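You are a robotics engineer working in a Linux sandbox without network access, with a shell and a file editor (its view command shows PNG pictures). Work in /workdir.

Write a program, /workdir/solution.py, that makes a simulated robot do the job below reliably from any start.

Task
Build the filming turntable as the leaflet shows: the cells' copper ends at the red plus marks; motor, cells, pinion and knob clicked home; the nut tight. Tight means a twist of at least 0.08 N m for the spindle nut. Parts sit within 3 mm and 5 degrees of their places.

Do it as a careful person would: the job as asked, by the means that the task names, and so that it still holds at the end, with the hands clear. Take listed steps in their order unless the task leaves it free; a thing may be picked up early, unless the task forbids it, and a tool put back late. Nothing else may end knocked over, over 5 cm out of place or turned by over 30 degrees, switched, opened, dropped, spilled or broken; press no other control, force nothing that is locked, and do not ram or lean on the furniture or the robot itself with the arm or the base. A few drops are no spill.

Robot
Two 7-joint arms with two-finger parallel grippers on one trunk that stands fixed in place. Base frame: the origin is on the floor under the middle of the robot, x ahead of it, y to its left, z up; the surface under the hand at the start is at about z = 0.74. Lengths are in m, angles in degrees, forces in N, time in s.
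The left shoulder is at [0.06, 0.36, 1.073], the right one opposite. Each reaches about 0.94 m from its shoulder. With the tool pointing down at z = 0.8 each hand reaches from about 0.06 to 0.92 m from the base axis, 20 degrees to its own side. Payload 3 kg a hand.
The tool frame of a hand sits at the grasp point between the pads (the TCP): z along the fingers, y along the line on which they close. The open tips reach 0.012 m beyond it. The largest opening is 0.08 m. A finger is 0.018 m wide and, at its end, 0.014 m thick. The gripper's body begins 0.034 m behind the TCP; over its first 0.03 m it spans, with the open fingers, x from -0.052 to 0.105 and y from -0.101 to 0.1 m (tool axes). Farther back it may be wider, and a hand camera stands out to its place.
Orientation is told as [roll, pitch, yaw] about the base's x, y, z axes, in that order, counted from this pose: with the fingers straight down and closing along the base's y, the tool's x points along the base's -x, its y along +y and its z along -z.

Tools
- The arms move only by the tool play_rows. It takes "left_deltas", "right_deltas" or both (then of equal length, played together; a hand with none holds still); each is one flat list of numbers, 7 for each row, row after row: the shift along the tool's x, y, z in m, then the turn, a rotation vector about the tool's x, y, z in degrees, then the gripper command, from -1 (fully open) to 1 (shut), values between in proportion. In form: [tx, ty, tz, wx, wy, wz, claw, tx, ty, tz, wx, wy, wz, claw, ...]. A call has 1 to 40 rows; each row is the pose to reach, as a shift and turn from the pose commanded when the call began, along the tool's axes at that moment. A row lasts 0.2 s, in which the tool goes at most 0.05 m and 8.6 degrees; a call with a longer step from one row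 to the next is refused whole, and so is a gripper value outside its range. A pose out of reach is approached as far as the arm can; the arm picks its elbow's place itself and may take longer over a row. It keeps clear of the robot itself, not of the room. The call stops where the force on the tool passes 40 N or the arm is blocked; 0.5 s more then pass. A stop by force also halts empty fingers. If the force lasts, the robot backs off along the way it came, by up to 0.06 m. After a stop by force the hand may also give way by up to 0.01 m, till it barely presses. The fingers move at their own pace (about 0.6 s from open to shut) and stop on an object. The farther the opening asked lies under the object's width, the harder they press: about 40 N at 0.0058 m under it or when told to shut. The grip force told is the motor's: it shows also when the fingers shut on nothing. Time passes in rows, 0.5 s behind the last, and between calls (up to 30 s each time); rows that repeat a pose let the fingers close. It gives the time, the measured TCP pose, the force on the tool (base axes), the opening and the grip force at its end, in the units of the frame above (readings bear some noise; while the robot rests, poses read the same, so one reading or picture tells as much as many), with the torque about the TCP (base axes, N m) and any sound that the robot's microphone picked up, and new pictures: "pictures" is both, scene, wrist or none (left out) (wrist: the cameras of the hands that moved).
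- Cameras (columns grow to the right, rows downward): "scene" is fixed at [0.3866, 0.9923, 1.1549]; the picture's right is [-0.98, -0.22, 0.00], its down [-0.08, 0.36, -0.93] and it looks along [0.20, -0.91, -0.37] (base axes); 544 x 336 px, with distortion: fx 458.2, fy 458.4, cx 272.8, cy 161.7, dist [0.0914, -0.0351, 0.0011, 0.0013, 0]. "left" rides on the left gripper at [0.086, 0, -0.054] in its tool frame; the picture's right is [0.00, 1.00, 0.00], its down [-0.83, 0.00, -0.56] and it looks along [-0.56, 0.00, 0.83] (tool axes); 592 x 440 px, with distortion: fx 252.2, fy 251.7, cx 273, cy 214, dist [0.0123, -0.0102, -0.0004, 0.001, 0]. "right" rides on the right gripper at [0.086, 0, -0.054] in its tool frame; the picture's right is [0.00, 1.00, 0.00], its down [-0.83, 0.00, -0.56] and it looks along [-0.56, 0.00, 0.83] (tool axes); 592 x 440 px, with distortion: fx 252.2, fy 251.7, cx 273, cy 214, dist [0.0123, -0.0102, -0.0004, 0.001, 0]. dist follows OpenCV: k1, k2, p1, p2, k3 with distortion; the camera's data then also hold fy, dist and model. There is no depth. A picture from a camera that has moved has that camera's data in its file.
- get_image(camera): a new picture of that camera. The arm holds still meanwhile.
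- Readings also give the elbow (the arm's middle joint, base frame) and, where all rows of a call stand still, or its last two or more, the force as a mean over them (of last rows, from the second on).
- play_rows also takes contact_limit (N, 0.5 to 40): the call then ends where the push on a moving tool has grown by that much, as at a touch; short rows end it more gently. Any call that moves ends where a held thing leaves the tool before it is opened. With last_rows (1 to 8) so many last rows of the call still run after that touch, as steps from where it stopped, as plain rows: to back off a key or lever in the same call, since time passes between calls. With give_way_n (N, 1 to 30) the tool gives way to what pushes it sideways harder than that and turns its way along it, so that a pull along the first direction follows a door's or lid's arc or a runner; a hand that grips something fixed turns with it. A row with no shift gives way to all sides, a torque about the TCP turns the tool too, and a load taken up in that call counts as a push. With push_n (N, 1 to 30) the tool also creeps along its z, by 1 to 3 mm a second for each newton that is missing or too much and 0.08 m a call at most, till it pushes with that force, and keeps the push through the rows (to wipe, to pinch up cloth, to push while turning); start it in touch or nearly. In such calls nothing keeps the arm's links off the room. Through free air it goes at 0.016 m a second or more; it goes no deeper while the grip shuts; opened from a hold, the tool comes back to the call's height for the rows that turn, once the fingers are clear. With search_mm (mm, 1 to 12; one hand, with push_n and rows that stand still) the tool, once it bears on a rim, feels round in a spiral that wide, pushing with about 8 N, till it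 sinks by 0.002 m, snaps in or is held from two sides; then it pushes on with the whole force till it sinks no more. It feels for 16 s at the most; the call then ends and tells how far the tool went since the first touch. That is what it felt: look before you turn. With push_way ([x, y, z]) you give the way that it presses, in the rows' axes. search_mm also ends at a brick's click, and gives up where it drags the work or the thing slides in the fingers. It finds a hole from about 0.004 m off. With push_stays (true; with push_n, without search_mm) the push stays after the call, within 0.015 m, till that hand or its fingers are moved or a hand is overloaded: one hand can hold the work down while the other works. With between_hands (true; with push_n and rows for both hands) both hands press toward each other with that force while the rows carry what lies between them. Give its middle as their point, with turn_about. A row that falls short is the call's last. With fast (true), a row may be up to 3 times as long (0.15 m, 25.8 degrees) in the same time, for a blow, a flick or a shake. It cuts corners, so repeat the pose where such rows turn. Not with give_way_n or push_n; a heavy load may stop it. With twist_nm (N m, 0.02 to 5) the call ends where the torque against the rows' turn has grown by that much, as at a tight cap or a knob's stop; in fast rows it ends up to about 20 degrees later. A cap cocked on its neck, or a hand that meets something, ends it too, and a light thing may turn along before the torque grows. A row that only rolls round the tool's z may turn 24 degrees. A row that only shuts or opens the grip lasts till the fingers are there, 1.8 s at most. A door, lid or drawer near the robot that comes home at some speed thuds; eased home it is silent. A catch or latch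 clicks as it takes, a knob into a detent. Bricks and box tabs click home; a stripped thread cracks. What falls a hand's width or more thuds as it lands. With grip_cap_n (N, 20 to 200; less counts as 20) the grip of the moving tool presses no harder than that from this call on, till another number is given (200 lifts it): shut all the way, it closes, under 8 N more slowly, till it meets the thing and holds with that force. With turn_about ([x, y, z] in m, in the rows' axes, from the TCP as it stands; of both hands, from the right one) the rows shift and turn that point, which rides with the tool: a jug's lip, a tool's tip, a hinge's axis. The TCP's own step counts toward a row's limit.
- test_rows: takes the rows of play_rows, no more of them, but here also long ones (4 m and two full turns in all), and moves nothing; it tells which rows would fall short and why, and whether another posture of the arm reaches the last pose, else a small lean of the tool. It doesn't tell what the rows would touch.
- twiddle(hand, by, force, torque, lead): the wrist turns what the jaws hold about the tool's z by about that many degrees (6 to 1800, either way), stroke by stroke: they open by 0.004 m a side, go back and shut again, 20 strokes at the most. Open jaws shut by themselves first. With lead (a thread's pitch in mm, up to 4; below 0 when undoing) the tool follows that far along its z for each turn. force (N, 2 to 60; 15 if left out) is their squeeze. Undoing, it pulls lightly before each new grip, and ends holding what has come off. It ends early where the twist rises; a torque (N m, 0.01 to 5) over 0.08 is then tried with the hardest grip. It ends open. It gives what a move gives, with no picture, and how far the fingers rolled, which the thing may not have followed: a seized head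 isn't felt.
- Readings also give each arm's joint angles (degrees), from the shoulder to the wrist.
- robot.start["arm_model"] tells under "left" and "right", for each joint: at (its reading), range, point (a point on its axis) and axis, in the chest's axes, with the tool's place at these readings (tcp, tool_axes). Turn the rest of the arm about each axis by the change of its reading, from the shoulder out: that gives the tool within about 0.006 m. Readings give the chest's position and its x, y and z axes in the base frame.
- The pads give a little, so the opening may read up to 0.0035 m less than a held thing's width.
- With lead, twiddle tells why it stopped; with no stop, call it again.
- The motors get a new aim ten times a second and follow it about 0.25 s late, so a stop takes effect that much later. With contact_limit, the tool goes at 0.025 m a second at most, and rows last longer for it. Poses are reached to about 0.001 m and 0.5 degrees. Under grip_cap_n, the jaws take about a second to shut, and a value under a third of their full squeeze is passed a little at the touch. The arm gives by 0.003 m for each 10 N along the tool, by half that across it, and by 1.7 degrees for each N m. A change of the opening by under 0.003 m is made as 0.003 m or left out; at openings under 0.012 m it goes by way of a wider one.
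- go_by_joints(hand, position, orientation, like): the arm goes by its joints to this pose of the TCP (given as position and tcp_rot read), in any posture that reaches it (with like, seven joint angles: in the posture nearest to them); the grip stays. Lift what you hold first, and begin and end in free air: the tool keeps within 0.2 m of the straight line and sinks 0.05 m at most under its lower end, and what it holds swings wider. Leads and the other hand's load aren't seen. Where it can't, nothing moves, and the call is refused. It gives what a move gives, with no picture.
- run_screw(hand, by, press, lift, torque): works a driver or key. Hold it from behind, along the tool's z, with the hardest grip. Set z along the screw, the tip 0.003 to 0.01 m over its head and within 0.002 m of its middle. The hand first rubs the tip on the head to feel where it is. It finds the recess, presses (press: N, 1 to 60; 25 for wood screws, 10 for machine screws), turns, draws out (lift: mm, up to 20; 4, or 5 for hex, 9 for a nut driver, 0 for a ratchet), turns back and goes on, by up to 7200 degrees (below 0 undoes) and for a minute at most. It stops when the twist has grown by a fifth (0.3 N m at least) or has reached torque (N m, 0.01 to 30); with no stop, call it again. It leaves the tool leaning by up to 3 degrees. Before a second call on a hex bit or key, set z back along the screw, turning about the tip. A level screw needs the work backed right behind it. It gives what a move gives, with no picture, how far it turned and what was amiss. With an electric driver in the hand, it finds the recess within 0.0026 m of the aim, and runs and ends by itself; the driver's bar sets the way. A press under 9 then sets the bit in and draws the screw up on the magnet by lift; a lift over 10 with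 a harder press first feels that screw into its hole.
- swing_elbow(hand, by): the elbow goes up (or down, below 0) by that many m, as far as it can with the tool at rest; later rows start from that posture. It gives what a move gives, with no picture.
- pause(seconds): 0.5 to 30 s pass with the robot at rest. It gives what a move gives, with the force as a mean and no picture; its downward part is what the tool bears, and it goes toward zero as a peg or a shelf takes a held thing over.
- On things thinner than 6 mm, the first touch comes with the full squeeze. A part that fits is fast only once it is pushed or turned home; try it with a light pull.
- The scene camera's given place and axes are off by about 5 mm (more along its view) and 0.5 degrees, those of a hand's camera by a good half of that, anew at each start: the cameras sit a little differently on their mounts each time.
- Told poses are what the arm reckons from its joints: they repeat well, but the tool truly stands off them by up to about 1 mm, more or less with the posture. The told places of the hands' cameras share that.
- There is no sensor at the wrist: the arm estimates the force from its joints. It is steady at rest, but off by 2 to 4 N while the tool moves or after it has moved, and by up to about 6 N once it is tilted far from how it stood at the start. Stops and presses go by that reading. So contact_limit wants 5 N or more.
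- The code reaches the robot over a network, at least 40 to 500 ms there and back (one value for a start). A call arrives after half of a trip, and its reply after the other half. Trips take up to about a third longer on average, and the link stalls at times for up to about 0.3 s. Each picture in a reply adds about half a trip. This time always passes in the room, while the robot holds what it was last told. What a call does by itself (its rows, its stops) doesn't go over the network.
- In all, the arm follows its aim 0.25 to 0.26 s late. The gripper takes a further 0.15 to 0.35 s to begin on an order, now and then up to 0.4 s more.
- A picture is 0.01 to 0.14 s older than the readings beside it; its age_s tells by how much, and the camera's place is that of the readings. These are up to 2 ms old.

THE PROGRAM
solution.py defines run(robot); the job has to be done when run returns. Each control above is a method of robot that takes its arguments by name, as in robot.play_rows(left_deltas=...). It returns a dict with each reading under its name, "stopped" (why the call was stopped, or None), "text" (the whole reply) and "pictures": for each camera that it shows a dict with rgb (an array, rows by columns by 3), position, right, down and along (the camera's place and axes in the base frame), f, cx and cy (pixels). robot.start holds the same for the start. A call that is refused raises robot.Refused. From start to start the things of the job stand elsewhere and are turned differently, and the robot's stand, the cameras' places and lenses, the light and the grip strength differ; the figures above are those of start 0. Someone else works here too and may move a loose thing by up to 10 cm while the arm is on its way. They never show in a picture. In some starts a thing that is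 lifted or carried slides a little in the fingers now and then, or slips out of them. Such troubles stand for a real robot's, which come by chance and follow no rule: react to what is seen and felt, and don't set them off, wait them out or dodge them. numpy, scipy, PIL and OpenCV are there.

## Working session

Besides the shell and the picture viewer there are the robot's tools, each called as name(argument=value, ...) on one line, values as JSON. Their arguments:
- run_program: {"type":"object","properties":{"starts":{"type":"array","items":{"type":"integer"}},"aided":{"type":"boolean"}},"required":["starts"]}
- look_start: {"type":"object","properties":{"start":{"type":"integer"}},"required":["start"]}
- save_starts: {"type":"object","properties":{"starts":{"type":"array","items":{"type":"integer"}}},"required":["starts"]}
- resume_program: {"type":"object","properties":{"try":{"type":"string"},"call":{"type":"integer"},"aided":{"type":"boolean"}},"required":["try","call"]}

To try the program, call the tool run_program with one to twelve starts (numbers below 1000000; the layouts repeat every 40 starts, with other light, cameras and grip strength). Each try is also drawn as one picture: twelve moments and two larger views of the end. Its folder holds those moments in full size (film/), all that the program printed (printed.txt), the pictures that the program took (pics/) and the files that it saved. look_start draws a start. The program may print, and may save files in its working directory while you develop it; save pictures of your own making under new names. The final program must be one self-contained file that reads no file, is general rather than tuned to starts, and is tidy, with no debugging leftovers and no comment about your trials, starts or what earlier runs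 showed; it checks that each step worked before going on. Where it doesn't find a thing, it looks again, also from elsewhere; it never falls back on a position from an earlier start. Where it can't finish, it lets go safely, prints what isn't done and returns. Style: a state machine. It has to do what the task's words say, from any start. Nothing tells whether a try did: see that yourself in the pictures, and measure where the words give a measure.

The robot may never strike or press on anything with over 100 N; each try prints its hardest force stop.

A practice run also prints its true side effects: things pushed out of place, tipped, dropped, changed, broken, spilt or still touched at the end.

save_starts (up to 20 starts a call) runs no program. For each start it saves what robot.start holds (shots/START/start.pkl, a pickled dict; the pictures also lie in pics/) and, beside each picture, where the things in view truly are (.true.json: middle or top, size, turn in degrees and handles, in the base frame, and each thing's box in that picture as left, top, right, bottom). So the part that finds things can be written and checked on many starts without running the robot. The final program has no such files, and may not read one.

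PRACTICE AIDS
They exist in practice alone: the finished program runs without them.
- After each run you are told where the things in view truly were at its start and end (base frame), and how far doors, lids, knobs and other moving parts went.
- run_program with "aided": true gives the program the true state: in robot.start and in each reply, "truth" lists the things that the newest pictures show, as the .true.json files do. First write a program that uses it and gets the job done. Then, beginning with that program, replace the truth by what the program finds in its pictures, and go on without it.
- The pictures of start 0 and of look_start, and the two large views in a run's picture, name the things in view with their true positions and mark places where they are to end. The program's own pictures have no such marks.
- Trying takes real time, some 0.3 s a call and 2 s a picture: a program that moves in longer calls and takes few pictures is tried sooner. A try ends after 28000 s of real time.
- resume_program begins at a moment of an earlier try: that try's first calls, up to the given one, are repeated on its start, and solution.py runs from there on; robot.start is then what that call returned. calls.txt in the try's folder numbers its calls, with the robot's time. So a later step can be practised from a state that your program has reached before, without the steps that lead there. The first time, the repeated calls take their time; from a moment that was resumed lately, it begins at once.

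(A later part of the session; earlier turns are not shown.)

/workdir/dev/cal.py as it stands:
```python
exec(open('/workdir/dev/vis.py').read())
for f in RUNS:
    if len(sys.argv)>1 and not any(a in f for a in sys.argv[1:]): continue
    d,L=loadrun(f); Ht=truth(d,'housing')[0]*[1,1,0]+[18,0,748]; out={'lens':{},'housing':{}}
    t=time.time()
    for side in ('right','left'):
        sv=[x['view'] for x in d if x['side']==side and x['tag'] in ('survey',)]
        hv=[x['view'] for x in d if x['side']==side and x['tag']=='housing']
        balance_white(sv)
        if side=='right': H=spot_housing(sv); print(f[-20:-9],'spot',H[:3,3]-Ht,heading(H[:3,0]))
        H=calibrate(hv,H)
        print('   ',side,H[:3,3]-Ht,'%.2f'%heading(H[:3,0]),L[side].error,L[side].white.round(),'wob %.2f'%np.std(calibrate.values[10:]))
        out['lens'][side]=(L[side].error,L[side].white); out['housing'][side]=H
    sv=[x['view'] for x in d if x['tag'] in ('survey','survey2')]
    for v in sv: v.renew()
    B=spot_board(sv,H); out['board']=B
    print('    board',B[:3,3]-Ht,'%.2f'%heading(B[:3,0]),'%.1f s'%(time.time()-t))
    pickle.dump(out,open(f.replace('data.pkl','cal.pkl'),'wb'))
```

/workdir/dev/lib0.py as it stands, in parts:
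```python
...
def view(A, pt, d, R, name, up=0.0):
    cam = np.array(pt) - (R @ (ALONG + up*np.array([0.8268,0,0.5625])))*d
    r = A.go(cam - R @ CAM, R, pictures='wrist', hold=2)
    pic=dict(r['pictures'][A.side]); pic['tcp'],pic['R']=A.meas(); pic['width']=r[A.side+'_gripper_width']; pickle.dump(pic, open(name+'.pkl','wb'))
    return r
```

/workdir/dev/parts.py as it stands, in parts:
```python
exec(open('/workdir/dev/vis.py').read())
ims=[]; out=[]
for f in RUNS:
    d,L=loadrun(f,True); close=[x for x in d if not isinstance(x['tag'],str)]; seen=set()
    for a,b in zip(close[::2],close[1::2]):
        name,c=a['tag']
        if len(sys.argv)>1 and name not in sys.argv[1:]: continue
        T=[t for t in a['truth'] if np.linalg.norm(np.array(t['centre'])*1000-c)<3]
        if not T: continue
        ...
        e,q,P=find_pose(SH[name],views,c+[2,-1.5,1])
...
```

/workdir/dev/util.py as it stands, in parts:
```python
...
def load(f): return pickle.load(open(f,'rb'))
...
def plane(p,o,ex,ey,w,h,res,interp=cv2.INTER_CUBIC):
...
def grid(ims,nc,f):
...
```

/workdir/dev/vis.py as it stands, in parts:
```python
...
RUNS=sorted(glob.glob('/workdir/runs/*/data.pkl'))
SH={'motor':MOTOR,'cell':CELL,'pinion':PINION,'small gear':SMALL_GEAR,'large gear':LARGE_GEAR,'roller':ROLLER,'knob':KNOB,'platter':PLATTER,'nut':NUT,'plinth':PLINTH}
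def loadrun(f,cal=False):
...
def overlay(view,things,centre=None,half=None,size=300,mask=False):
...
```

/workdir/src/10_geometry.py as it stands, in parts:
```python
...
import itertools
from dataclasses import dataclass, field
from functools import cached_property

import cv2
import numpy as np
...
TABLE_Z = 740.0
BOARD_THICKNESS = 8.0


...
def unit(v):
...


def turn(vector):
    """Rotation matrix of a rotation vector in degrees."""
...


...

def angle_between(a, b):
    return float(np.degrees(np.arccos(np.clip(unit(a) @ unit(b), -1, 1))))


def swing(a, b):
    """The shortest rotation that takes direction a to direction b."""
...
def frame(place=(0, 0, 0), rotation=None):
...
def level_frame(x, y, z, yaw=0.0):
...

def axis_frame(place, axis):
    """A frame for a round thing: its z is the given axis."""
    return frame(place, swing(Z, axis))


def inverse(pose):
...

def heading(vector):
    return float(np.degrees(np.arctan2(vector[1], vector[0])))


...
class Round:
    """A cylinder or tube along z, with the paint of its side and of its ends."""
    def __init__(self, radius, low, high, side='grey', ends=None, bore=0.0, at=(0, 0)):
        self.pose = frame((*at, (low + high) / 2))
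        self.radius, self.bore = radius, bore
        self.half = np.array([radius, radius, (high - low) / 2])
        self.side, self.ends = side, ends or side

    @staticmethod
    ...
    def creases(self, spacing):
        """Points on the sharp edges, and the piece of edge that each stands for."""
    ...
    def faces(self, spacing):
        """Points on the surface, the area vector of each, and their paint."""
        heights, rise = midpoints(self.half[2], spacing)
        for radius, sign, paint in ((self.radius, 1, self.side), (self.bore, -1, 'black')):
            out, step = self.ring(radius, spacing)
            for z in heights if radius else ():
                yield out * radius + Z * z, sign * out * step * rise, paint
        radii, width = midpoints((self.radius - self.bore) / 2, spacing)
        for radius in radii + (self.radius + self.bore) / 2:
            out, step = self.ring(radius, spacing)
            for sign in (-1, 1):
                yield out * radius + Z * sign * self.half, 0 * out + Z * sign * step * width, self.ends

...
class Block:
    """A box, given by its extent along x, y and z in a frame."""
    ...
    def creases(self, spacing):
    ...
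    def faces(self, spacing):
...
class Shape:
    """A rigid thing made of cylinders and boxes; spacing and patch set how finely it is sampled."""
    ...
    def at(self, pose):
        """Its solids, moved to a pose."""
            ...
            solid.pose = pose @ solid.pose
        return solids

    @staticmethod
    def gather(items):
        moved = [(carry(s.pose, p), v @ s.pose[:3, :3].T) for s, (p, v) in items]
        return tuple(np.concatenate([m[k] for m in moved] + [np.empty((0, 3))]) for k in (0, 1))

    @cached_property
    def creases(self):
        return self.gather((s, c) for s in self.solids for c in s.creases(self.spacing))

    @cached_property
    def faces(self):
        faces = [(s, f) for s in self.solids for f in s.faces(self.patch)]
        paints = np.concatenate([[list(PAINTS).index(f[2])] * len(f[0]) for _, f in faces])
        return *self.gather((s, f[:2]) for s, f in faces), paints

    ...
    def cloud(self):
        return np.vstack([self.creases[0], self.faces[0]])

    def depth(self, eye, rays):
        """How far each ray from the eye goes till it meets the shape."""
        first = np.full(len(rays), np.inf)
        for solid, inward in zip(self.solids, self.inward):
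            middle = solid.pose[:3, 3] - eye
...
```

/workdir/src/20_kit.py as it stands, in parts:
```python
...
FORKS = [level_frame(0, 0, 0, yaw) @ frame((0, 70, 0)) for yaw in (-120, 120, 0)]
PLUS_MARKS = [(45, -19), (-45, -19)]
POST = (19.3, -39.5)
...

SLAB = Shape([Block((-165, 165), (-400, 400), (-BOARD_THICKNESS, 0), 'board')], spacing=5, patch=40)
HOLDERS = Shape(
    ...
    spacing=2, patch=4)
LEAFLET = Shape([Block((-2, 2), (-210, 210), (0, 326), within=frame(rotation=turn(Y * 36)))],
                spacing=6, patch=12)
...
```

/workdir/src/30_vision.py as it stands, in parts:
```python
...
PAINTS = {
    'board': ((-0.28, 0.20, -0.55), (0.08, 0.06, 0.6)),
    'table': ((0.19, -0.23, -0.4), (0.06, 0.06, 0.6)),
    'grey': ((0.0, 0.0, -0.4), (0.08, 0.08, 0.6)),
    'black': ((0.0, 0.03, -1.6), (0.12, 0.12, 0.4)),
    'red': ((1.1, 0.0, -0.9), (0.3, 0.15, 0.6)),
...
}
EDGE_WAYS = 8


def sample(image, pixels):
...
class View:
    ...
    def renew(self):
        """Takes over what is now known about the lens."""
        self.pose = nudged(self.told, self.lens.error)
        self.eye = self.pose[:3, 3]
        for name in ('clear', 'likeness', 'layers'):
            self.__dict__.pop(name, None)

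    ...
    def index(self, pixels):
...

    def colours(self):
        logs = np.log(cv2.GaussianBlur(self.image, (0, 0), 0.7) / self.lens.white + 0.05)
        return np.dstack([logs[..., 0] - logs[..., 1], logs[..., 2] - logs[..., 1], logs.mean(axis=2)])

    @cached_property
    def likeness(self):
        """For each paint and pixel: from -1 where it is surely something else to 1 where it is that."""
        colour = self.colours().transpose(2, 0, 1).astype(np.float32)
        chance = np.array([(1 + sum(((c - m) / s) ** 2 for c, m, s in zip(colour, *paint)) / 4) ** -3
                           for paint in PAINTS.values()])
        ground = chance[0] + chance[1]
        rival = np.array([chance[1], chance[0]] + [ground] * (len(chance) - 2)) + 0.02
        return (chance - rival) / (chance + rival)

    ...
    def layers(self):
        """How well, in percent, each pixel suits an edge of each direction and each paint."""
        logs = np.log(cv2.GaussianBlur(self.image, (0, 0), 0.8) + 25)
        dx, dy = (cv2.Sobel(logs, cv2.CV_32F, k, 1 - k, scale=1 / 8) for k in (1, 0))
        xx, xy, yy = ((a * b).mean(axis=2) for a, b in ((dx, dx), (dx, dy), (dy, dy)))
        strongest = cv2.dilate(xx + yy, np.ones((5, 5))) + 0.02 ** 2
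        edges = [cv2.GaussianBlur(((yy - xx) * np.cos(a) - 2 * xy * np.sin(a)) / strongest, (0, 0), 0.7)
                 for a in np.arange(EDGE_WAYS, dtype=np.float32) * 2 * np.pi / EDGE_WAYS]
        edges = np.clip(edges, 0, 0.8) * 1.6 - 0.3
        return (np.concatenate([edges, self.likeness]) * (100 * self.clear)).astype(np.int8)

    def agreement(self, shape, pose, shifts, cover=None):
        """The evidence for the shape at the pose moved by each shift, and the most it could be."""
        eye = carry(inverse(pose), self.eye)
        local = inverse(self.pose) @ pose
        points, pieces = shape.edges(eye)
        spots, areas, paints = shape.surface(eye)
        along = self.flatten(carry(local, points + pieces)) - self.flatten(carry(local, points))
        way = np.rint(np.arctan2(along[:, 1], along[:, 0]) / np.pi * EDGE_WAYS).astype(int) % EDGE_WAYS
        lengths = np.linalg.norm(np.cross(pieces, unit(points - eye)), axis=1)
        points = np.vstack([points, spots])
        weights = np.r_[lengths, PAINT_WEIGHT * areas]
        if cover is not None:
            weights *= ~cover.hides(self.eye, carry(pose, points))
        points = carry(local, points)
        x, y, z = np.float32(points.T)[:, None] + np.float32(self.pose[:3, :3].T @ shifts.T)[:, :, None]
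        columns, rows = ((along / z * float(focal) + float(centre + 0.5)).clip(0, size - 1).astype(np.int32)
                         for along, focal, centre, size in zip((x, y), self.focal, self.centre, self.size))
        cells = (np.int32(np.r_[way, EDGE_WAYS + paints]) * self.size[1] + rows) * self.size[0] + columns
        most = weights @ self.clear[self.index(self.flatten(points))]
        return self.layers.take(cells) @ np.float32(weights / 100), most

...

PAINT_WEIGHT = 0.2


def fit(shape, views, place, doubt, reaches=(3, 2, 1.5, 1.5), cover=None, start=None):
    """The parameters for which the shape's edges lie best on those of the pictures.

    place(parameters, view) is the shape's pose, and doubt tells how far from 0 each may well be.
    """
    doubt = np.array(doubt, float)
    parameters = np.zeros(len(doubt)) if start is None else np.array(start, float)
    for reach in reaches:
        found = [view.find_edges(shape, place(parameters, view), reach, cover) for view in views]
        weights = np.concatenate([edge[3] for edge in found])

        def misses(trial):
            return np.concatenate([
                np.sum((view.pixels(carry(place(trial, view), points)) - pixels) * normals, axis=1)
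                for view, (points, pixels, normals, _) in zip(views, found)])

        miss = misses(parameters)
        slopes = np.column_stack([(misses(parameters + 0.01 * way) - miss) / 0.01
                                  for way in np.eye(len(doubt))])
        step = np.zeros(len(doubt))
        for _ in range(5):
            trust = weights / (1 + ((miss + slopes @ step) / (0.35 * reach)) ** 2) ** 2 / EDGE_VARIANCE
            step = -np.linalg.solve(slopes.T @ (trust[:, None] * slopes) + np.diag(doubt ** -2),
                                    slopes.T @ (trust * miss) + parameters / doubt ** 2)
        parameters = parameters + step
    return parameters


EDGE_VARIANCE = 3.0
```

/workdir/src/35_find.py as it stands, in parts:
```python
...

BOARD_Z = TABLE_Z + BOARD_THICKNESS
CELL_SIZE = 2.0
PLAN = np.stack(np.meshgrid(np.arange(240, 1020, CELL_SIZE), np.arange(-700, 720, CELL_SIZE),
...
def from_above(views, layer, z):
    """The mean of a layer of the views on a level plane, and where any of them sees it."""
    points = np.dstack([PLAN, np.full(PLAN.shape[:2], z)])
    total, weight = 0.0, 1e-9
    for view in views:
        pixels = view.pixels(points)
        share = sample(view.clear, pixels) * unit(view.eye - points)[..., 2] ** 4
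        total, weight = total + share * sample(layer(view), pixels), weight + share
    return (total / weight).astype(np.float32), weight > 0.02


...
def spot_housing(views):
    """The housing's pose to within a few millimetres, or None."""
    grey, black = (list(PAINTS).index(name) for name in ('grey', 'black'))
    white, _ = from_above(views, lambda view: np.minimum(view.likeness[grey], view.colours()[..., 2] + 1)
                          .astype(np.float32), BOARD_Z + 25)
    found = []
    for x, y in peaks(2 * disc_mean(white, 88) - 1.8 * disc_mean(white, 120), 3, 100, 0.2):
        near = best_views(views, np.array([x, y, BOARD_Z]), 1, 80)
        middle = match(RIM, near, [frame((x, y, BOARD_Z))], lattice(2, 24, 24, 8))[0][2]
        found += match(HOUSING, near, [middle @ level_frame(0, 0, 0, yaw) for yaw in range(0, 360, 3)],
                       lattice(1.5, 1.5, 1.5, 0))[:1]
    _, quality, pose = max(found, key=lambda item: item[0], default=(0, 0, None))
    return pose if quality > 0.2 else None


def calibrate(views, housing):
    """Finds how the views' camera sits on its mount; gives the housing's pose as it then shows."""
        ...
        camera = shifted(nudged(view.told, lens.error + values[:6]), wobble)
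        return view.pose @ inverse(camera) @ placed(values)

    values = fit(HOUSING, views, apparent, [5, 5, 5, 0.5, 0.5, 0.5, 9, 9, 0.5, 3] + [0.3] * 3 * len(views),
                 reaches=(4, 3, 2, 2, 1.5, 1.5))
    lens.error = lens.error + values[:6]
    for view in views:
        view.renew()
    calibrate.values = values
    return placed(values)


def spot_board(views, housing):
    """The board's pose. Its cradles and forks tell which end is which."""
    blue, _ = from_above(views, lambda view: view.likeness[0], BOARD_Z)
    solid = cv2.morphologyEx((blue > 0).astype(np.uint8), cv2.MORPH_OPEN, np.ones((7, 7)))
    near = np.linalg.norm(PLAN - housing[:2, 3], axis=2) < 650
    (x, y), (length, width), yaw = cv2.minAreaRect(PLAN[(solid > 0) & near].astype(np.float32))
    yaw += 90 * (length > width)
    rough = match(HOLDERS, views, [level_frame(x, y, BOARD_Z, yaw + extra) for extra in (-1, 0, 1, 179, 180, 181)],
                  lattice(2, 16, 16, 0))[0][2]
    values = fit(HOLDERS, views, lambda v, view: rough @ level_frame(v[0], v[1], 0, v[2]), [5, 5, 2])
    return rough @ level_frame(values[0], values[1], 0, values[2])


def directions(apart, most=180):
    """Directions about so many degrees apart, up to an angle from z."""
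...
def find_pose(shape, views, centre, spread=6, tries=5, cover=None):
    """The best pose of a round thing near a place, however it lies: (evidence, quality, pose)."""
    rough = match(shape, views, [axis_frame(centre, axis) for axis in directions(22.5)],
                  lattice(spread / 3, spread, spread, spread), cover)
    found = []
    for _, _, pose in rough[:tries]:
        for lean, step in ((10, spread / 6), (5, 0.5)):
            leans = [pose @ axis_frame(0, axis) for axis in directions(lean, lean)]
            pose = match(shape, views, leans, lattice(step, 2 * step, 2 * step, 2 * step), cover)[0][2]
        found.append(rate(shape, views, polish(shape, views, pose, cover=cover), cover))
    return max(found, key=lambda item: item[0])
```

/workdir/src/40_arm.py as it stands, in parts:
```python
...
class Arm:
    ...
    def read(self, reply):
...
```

```bash
cd /workdir && python3 - <<'E'
import re
p='src/10_geometry.py'; s=open(p).read()
s=s.replace('''from dataclasses import dataclass, field
from functools import cached_property
''','''from dataclasses import dataclass
from enum import Enum, auto
from functools import cached_property, lru_cache
''')
s=s.replace('''BOARD_THICKNESS = 8.0
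''','''BOARD_Z = TABLE_Z + 8.0
''')
s=s.replace('''def axis_frame(place, axis):
    """A frame for a round thing: its z is the given axis."""
    return frame(place, swing(Z, axis))
''','''def axis_frame(place, axis):
    """A frame for a round thing: its z is the given axis, and its y is level."""
    return frame(place, turn(Z * heading(axis)) @ turn(Y * angle_between(axis, Z)))
''')
s=s.replace('''def heading(vector):
    return float(np.degrees(np.arctan2(vector[1], vector[0])))
''','''def heading(vector):
    return np.degrees(np.arctan2(vector[..., 1], vector[..., 0]))
''')
s=s.replace('''def angle_between(a, b):
    return float(np.degrees(np.arccos(np.clip(unit(a) @ unit(b), -1, 1))))
''','''def angle_between(a, b):
    return np.degrees(np.arccos(np.clip(unit(a) @ unit(b), -1, 1)))
''')
s=s.replace('''        self.side, self.ends = side, ends or side
''','''        self.paint, self.ends = side, ends or side
''').replace("(self.radius, 1, self.side)","(self.radius, 1, self.paint)")
s=s.replace('''        return np.vstack([self.creases[0], self.faces[0]])
''','''        return np.vstack([self.creases[0], self.faces[0]])

    @cached_property
    def radius(self):
        return np.linalg.norm(self.creases[0], axis=1).max()
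''')
open(p,'w').write(s)

p='src/20_kit.py'; s=open(p).read()
s=s.replace("(-BOARD_THICKNESS, 0), 'board')], spacing=5, patch=40)","(TABLE_Z - BOARD_Z, 0), 'board')])")
a=s.index('LEAFLET = '); 
s=s[:a]+'''LEAFLET = Shape([Block((-3, 3), (-235, 235), (0, 330), within=frame((165, 0, -8), turn(Y * 36)))])
SURROUNDS = Shape([Block((-400, 400), (sign * 620, sign * 900), (0, 500)) for sign in (-1, 1)])

MOTOR = Shape([Round(13.7, -13, -5, 'steel'), Round(13.7, -5, 1.5, 'navy'), Round(13.7, 1.5, 3.8, 'steel'),
               Round(4.5, 3.8, 5, 'brass'), Round(2, 5, 13, 'steel')])
CELL = Shape([Round(7.1, -24, 11, 'green'), Round(7.1, 11, 24, 'copper', 'green')])
PINION = Shape([Round(9, -4.5, 4.5, 'brass', bore=2.05)], patch=2)
SMALL_GEAR = Shape([Round(14.3, -6, 0, 'red', bore=2.2), Round(6.3, 0, 6, 'red', bore=2.2)])
LARGE_GEAR = Shape([Round(30.2, -7, -1, 'blue', bore=4.15), Round(12, -1, 7, 'blue', bore=4.15)],
                   spacing=2, patch=4)
ROLLER = Shape([Round(7.7, -5, 5, 'orange'), Round(2, -11, -5, 'steel'), Round(2, 5, 11, 'steel')],
               spacing=1.2, patch=2)
KNOB = Shape([Round(11, -8, 7.5, 'black'), Round(8, 7.5, 8.3, 'steel')])
PLATTER = Shape([Round(92, -8, -4, 'black', bore=4.15), Round(17, -4, 8, 'black', 'steel', bore=4.15)],
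                spacing=3, patch=8)
NUT = Shape([Round(13, -6.5, 6.5, 'steel', bore=4.05)])
PLINTH = Shape([Round(28, -15, 16)], spacing=2.5, patch=5)


@dataclass(frozen=True, eq=False)
class Kind:
    """A kind of part. Heights along its axis count from its middle, rises from its seat."""
    name: str
    shape: Shape
    paint: str                  # the paint that it is spotted by
    seats: list                 # its places, in the housing's frame
    width: float                # across where it is gripped
    entry: float                # the rise at which it can first touch
    mouth: float                # below this rise it has found its way in
    levels: tuple = (0,)        # heights at which it may be gripped, the best first
    floor: float = -99          # the fingertips stay above this height
    slant: float = 35           # how far the hand may lean while seating it
    clicks: bool = False
    lies: bool = False          # its axis is level, at rest and in its seat
    reversible: bool = False    # its two ends are alike
    lead: float = 0             # the pitch of its thread


LEAFLET_ORDER = [
    Kind('motor', MOTOR, 'steel', [frame((0, -52, 19))], width=27.4, entry=7, mouth=5, clicks=True),
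    Kind('cell', CELL, 'green', [axis_frame((x, 18, 17), -Y) for x, _ in PLUS_MARKS], width=14.2,
         entry=13, mouth=7, levels=(0, -3, 3, -6, 6), clicks=True, lies=True),
    Kind('pinion', PINION, 'brass', [frame((0, -52, 28.5))], width=17.4, entry=8, mouth=4,
         floor=-4.5, clicks=True, reversible=True),
    Kind('small gear', SMALL_GEAR, 'red', [frame((*POST, 30))], width=12.6, entry=14, mouth=9,
         levels=(3.2,), floor=0.8),
    Kind('large gear', LARGE_GEAR, 'blue', [frame((0, 0, 31))], width=23.4, entry=42, mouth=36,
         levels=(3.5,), floor=0),
    Kind('roller', ROLLER, 'orange', [place @ axis_frame((0, 0, 30), Y) for place in FORKS], width=15.8,
         entry=13, mouth=4, lies=True, reversible=True),
    Kind('knob', KNOB, 'black', [frame((-108, 0, 30))], width=22, entry=9, mouth=5, levels=(2,),
         clicks=True),
    Kind('platter', PLATTER, 'black', [frame((0, 0, 46))], width=34, entry=28, mouth=23,
         levels=(3,), floor=-2.5),
    Kind('nut', NUT, 'steel', [frame((0, 0, 60.5))], width=26, entry=12, mouth=9.3, levels=(1,),
         floor=-4.5, slant=3, reversible=True, lead=1.25),
    Kind('plinth', PLINTH, 'grey', [frame((0, 0, 58))], width=56, entry=26, mouth=15, levels=(9,)),
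]

FINGER_TIP = 12.0
HAND_BODY = Shape([Block((-20, 20), (-101, 101), (-60, -34)), Block((-30, 30), (-103, 103), (-110, -60)),
                   Block((-53, -30), (-18, 18), (-85, -45)), Block((73, 111), (-16, 16), (-84, -46)),
                   Round(55, -250, -110)], spacing=7, patch=8)
FINGER = Shape([Block((-9, 9), (0, 14.5), (-7, FINGER_TIP)), Block((-9.5, 9.5), (8, 20), (-15, -7)),
                Block((-10.5, 10.5), (10, 26.5), (-34, -15))], spacing=3.5, patch=5)


def fingers(opening):
    return [solid for yaw in (0, 180) for solid in FINGER.at(level_frame(0, 0, 0, yaw) @ frame(Y * opening / 2))]


@lru_cache(maxsize=None)
def hand_cloud(narrow, wide):
    """Points, in the tool's frame, on all that the hand sweeps between two openings."""
    def underside(shape):
        return np.vstack([shape.creases[0], shape.faces[0][shape.faces[1][:, 2] > 0]])

    tips = underside(Shape(fingers(wide), FINGER.spacing, FINGER.patch))
    pads = underside(Shape(fingers(narrow + 6), FINGER.spacing, FINGER.patch))
    swept = np.vstack([tips, pads[np.abs(pads[:, 1]) < wide / 2 + 10]])
    return np.vstack([underside(HAND_BODY) + Z * 2, swept[np.abs(swept[:, 1]) > narrow / 2 + 2.9]])


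'''
open(p,'w').write(s)

p='src/30_vision.py'; s=open(p).read()
a=s.index("    'grey': ((0.0"); b=s.index('EDGE_WAYS = 8')
s=s[:a]+'''    'grey': ((0.01, 0.02, -0.4), (0.08, 0.08, 0.6)),
    'steel': ((0.01, 0.03, -0.8), (0.1, 0.1, 0.8)),
    'black': ((0.0, 0.07, -1.6), (0.12, 0.11, 0.4)),
    'navy': ((-0.29, 0.43, -1.6), (0.2, 0.22, 0.45)),
    'red': ((1.0, 0.0, -1.2), (0.3, 0.12, 0.55)),
    'blue': ((-0.48, 0.7, -1.05), (0.2, 0.2, 0.55)),
    'green': ((-0.72, -0.48, -1.35), (0.23, 0.19, 0.55)),
    'brass': ((0.25, -0.85, -1.0), (0.15, 0.3, 0.6)),
    'copper': ((0.46, -0.63, -1.1), (0.15, 0.22, 0.55)),
    'orange': ((0.64, -0.58, -1.2), (0.22, 0.28, 0.55)),
}
'''+s[b:]
s=s.replace("EDGE_WAYS = 8\n","EDGE_WAYS = 8\nEDGE_VARIANCE = 3.0\n").replace("\n\nEDGE_VARIANCE = 3.0\n\n\n","\n\n").replace("PAINT_WEIGHT = 0.2\n\n\n","")
s=s.replace("for name in ('clear', 'likeness', 'layers'):","for name in ('clear', 'layers'):")
a=s.index("    @cached_property\n    def clear"); b=s.index("    def colours")
s=s[:a]+'''    def beside(self, shape, pose):
        """1 at the pixels that the shape leaves free."""
        rows, columns = np.mgrid[1:self.size[1]:3, 1:self.size[0]:3]
        flat = (np.column_stack([columns.ravel(), rows.ravel()]) - self.centre) / self.focal
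        camera = inverse(pose) @ self.pose
        rays = unit(np.column_stack([flat, np.ones(len(flat))])) @ camera[:3, :3].T
        free = np.isinf(shape.depth(camera[:3, 3], rays))
        free = cv2.resize(free.reshape(rows.shape).astype(np.uint8), self.size)
        return cv2.erode(free, np.ones((5, 5)), borderValue=0)

    @cached_property
    def clear(self):
        """1 at the pixels that the hand leaves free."""
        return self.beside(Shape(HAND_BODY.solids + fingers(self.opening)), self.tool).astype(np.float32)

'''+s[b:]
s=s.replace('''    @cached_property
    def likeness(self):''','''    def likeness(self):''').replace("np.concatenate([edges, self.likeness])","np.concatenate([edges, self.likeness()])")
s=s.replace('''    def agreement(self''','''    def paint(self, name):
        return self.layers[EDGE_WAYS + list(PAINTS).index(name)] / np.float32(100)

    def agreement(self''')
s=s.replace("PAINT_WEIGHT * areas","2.5 / shape.radius * areas")
s=s.replace("def fit(shape, views, place, doubt, reaches=(3, 2, 1.5, 1.5), cover=None, start=None):","def fit(shape, views, place, doubt, reaches=(3, 2, 1.5, 1.5), cover=None):")
s=s.replace("    parameters = np.zeros(len(doubt)) if start is None else np.array(start, float)\n","    parameters = np.zeros(len(doubt))\n")
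open(p,'w').write(s)

p='src/35_find.py'; s=open(p).read()
s=s.replace("BOARD_Z = TABLE_Z + BOARD_THICKNESS\n","")
s=s.replace('''    grey, black = (list(PAINTS).index(name) for name in ('grey', 'black'))
    white, _ = from_above(views, lambda view: np.minimum(view.likeness[grey], view.colours()[..., 2] + 1)
                          .astype(np.float32), BOARD_Z + 25)
''','''    white = from_above(views, lambda view: np.minimum(view.paint('grey'), view.colours()[..., 2] + 1),
                       BOARD_Z + 25)
''')
s=s.replace('''    """The mean of a layer of the views on a level plane, and where any of them sees it."""''','''    """The mean of a layer of the views on a level plane."""''')
s=s.replace("total + share * sample(layer(view), pixels)","total + share * sample(np.float32(layer(view)), pixels)")
s=s.replace("    return (total / weight).astype(np.float32), weight > 0.02\n","    return np.float32(total / weight)\n")
s=s.replace("blue, _ = from_above(views, lambda view: view.likeness[0], BOARD_Z)","blue = from_above(views, lambda view: view.paint('board'), BOARD_Z)")
s=s.replace("    calibrate.values = values\n","")
s=s.replace("leans = [pose @ axis_frame(0, axis) for axis in directions(lean, lean)]","leans = [pose @ frame(0, swing(Z, axis)) for axis in directions(lean, lean)]")
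open(p,'w').write(s)
E
sed -i "s/,'wob %.2f'%np.std(calibrate.values\[10:\]))/,'q %.2f'%rate(HOUSING,hv,H)[1])/" dev/cal.py; tail -8 src/30_vision.py; python3 dev/cal.py; python3 dev/parts.py
```

```text
        for _ in range(5):
            trust = weights / (1 + ((miss + slopes @ step) / (0.35 * reach)) ** 2) ** 2 / EDGE_VARIANCE
            step = -np.linalg.solve(slopes.T @ (trust[:, None] * slopes) + np.diag(doubt ** -2),
                                    slopes.T @ (trust * miss) + parameters / doubt ** 2)
        parameters = parameters + step
    return parameters


_start0 motor       ev    440 q 0.50 [-0.45  0.6   0.45] tilt 0.7 head -105 true 0 158.0 0.5s
_start0 pinion      ev     97 q 0.28 [0.03 0.79 1.48] tilt 9.5 head -163 true 0 -90.0 0.2s
_start0 small gear  ev    231 q 0.38 [-0.49  0.39  0.27] tilt 1.3 head 28 true 0 -61.0 0.3s
_start0 large gear  ev    453 q 0.38 [-0.56  0.71  0.15] tilt 0.7 head -31 true 0 156.0 0.3s
_start0 knob        ev    296 q 0.55 [-0.02  0.13  0.69] tilt 1.6 head 120 true 0 -97.0 0.2s
_start0 nut         ev    154 q 0.33 [-0.04  0.78  0.92] tilt 40.4 head -88 true 39 -20.0 0.2s
_start0 plinth      ev    728 q 0.79 [-0.5   0.42  1.07] tilt 179.9 head 177 true 0 -52.0 0.2s
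_start0 cell        ev    215 q 0.46 [ 0.95 -0.69 -0.96] tilt 100.5 head -176 true 11 -176.0 0.3s
_start0 cell        ev    226 q 0.48 [ 0.95 -0.48  0.28] tilt 90.3 head -89 true 4 -90.0 0.3s
_start0 roller      ev    124 q 0.40 [ 1.51 -0.46 -1.02] tilt 90.0 head 92 true 0 -89.0 0.3s
_start0 roller      ev    134 q 0.44 [ 1.24 -0.74 -0.59] tilt 88.0 head 39 true 0 -141.0 0.3s
_start0 platter     ev   1949 q 0.68 [ 1.02 -0.56 -0.26] tilt 0.3 head 10 true 0 -105.0 0.4s
_start7 motor       ev    433 q 0.50 [-0.22  0.91 -0.31] tilt 22.6 head -174 true 25 -65.0 0.4s
_start7 pinion      ev    149 q 0.43 [-0.35  0.54  0.89] tilt 6.7 head -146 true 0 -90.0 0.2s
_start7 small gear  ev    275 q 0.46 [-0.24  0.44  0.14] tilt 1.5 head -18 true 0 139.0 0.3s
_start7 large gear  ev    584 q 0.49 [-0.63  0.59  0.08] tilt 0.4 head -32 true 0 -145.0 0.4s
_start7 knob        ev    282 q 0.53 [ 0.3  -0.09 -0.07] tilt 25.8 head 179 true 25 85.0 0.3s
_start7 nut         ev    269 q 0.54 [-0.25  0.49  0.05] tilt 0.5 head -124 true 0 -133.0 0.2s
_start7 plinth      ev    743 q 0.81 [-0.57  0.62  0.84] tilt 179.8 head -61 true 0 22.0 0.2s
_start7 cell        ev    250 q 0.55 [ 0.91 -0.49 -0.37] tilt 89.0 head -68 true 9 -67.0 0.3s
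_start7 cell        ev    227 q 0.49 [ 0.16 -0.21 -0.01] tilt 89.7 head -179 true 27 -179.0 0.3s
_start7 roller      ev    113 q 0.37 [ 0.97 -0.4  -1.23] tilt 87.7 head -89 true 0 -89.0 0.3s
_start7 platter     ev   1663 q 0.64 [ -0.3   -1.92 -11.93] tilt 173.2 head -88 true 7 -166.0 0.5s
start12 motor       ev    412 q 0.47 [ 0.68  0.56 -0.17] tilt 2.6 head -49 true 0 115.0 0.6s
start12 pinion      ev     87 q 0.25 [ 1.63  0.84 -1.27] tilt 177.4 head -165 true 0 -90.0 0.2s
start12 small gear  ev    221 q 0.36 [0.42 0.43 0.03] tilt 0.4 head 17 true 0 171.0 0.4s
start12 large gear  ev    459 q 0.38 [ 0.15 -0.   -0.2 ] tilt 0.3 head 17 true 0 66.0 0.4s
start12 knob        ev    148 q 0.32 [ 0.77  0.01 -0.13] tilt 93.4 head -175 true 90 96.0 0.3s
start12 nut         ev    254 q 0.51 [0.47 0.03 0.24] tilt 0.4 head -114 true 0 12.0 0.3s
start12 plinth      ev    690 q 0.75 [ 0.61  0.08 -0.45] tilt 0.1 head 113 true 0 84.0 0.3s
start12 cell        ev    273 q 0.61 [ 0.07 -0.99 -0.08] tilt 90.6 head 103 true 9 103.0 0.3s
start12 cell        ev    237 q 0.51 [ 0.35 -1.56  0.04] tilt 90.4 head -90 true 4 -90.0 0.4s
start12 roller      ev    118 q 0.38 [ 0.37 -1.13 -0.57] tilt 89.1 head 72 true 0 -110.0 0.4s
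start12 roller      ev    127 q 0.42 [ 0.09 -1.57 -0.53] tilt 93.0 head 120 true 0 -62.0 0.3s
start12 platter     ev   1905 q 0.67 [ 0.12 -1.44  0.09] tilt 6.7 head 88 true 7 -83.0 0.7s
start14 motor       ev    433 q 0.49 [ 0.76  0.01 -0.24] tilt 20.6 head -178 true 20 79.0 0.6s
start14 pinion      ev    124 q 0.36 [-0.27  0.26  1.13] tilt 172.3 head 94 true 0 -90.0 0.2s
start14 small gear  ev    229 q 0.36 [ 0.81  0.12 -0.24] tilt 22.0 head -173 true 23 -5.0 0.3s
start14 large gear  ev    498 q 0.42 [0.14 0.13 0.09] tilt 0.4 head 2 true 0 81.0 0.4s
start14 knob        ev    314 q 0.58 [ 0.19 -0.03  0.41] tilt 1.5 head 91 true 0 -111.0 0.3s
start14 nut         ev    271 q 0.54 [ 0.23 -0.1   0.62] tilt 179.6 head -150 true 0 11.0 0.3s
start14 plinth      ev    737 q 0.80 [ 0.32  0.05 -0.21] tilt 0.3 head 40 true 0 -86.0 0.2s
start14 cell        ev    252 q 0.56 [-0.29  0.64 -0.33] tilt 89.9 head -141 true 6 -141.0 0.3s
start14 cell        ev    242 q 0.52 [-0.97  0.27 -0.38] tilt 89.4 head -90 true 4 -90.0 0.3s
start14 roller      ev    106 q 0.34 [-0.34  0.48 -0.62] tilt 94.4 head 78 true 0 74.0 0.3s
start14 roller      ev    140 q 0.46 [-0.18  0.16 -1.26] tilt 84.4 head 25 true 0 25.0 0.3s
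start14 platter     ev   1547 q 0.54 [ 5.06 -1.32 -4.82] tilt 5.6 head 73 true 8 37.0 0.5s
start31 motor       ev    452 q 0.51 [ 0.05  0.78 -0.02] tilt 1.6 head 169 true 0 37.0 0.6s
start31 pinion      ev    108 q 0.31 [0.87 1.08 0.13] tilt 6.9 head -138 true 0 -90.0 0.2s
start31 small gear  ev    219 q 0.37 [-0.16  0.76  0.12] tilt 0.7 head 34 true 0 -31.0 0.4s
start31 large gear  ev    422 q 0.34 [-2.16 -0.14 -1.24] tilt 7.5 head -151 true 0 -90.0 0.4s
start31 knob        ev    193 q 0.46 [6.05 0.25 2.96] tilt 51.4 head 0 true 90 95.0 0.3s
start31 nut         ev    256 q 0.52 [-0.01  0.73  0.53] tilt 179.5 head 164 true 0 157.0 0.3s
start31 plinth      ev    723 q 0.78 [0.06 0.65 0.92] tilt 179.7 head -160 true 0 72.0 0.3s
start31 cell        ev    253 q 0.54 [-0.94 -1.07 -0.29] tilt 90.1 head -92 true 9 -92.0 0.3s
start31 cell        ev    245 q 0.53 [-0.78 -1.04 -0.3 ] tilt 90.2 head -89 true 4 -90.0 0.4s
start31 roller      ev    124 q 0.41 [-0.75  0.12 -0.4 ] tilt 95.4 head -69 true 0 106.0 0.3s
start31 roller      ev    125 q 0.41 [-1.49 -1.05 -0.2 ] tilt 91.9 head -170 true 0 11.0 0.3s
start31 platter     ev   1675 q 0.65 [ -1.68  -2.34 -12.23] tilt 173.1 head -88 true 7 40.0 0.5s
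start39 motor       ev    383 q 0.43 [-0.1   0.31 -0.11] tilt 1.7 head -161 true 0 -43.0 0.5s
start39 pinion      ev    111 q 0.33 [-0.66  0.27  1.22] tilt 8.8 head -4 true 0 -90.0 0.2s
start39 small gear  ev    226 q 0.37 [0.01 0.01 0.12] tilt 0.6 head -9 true 0 41.0 0.3s
start39 large gear  ev    423 q 0.35 [-0.12  0.26 -0.34] tilt 1.0 head -8 true 0 -90.0 0.4s
start39 knob        ev    292 q 0.54 [0.03 0.14 0.09] tilt 0.7 head 62 true 0 -29.0 0.3s
start39 nut         ev    119 q 0.27 [-0.39  0.5   0.84] tilt 134.2 head 91 true 45 153.0 0.3s
start39 plinth      ev    716 q 0.78 [0.07 0.25 0.64] tilt 179.7 head -141 true 0 16.0 0.3s
start39 cell        ev    238 q 0.53 [-0.73  1.04  0.37] tilt 90.6 head -89 true 4 -90.0 0.3s
start39 cell        ev    237 q 0.51 [-0.53  0.93  0.14] tilt 90.3 head -89 true 4 -90.0 0.3s
start39 roller      ev    102 q 0.33 [-0.56  0.71 -0.55] tilt 88.3 head 10 true 0 9.0 0.3s
start39 roller      ev    126 q 0.41 [-0.67  0.73 -0.51] tilt 92.0 head 114 true 0 -65.0 0.3s
start39 platter     ev   2015 q 0.71 [-0.57  0.6  -0.48] tilt 0.3 head 7 true 0 -90.0 0.5sTraceback (most recent call last):
  File "/workdir/dev/cal.py", line 10, in <module>
    if side=='right': H=spot_housing(sv); print(f[-20:-9],'spot',H[:3,3]-Ht,heading(H[:3,0]))
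                                                                 ~^^^^^^
TypeError: 'NoneType' object is not subscriptable
```

```bash
cd /workdir && cat > /tmp/v.py <<'E'
exec(open('/workdir/dev/vis.py').read())
out=pickle.load(open('tmp/poses.pkl','rb')); ims=[]
for f in RUNS:
    want=[o for o in out if o[0]==f and (o[1],f[-11:-9]) in (('platter','t7'),('platter','14'),('pinion','t0'),('pinion','39'),('knob','31'),('large gear','31'))]
    if not want: continue
    d,L=loadrun(f,True)
    for _,name,i,P,T in want:
        for k in (0,1): ims.append(overlay(d[i+k]['view'],[(SH[name],P)] if k==0 else [],P[:3,3],SH[name].radius*1.3,380))
grid(ims,4,'tmp/a.png')
E
python3 /tmp/v.py
```

```text
(no output)
```

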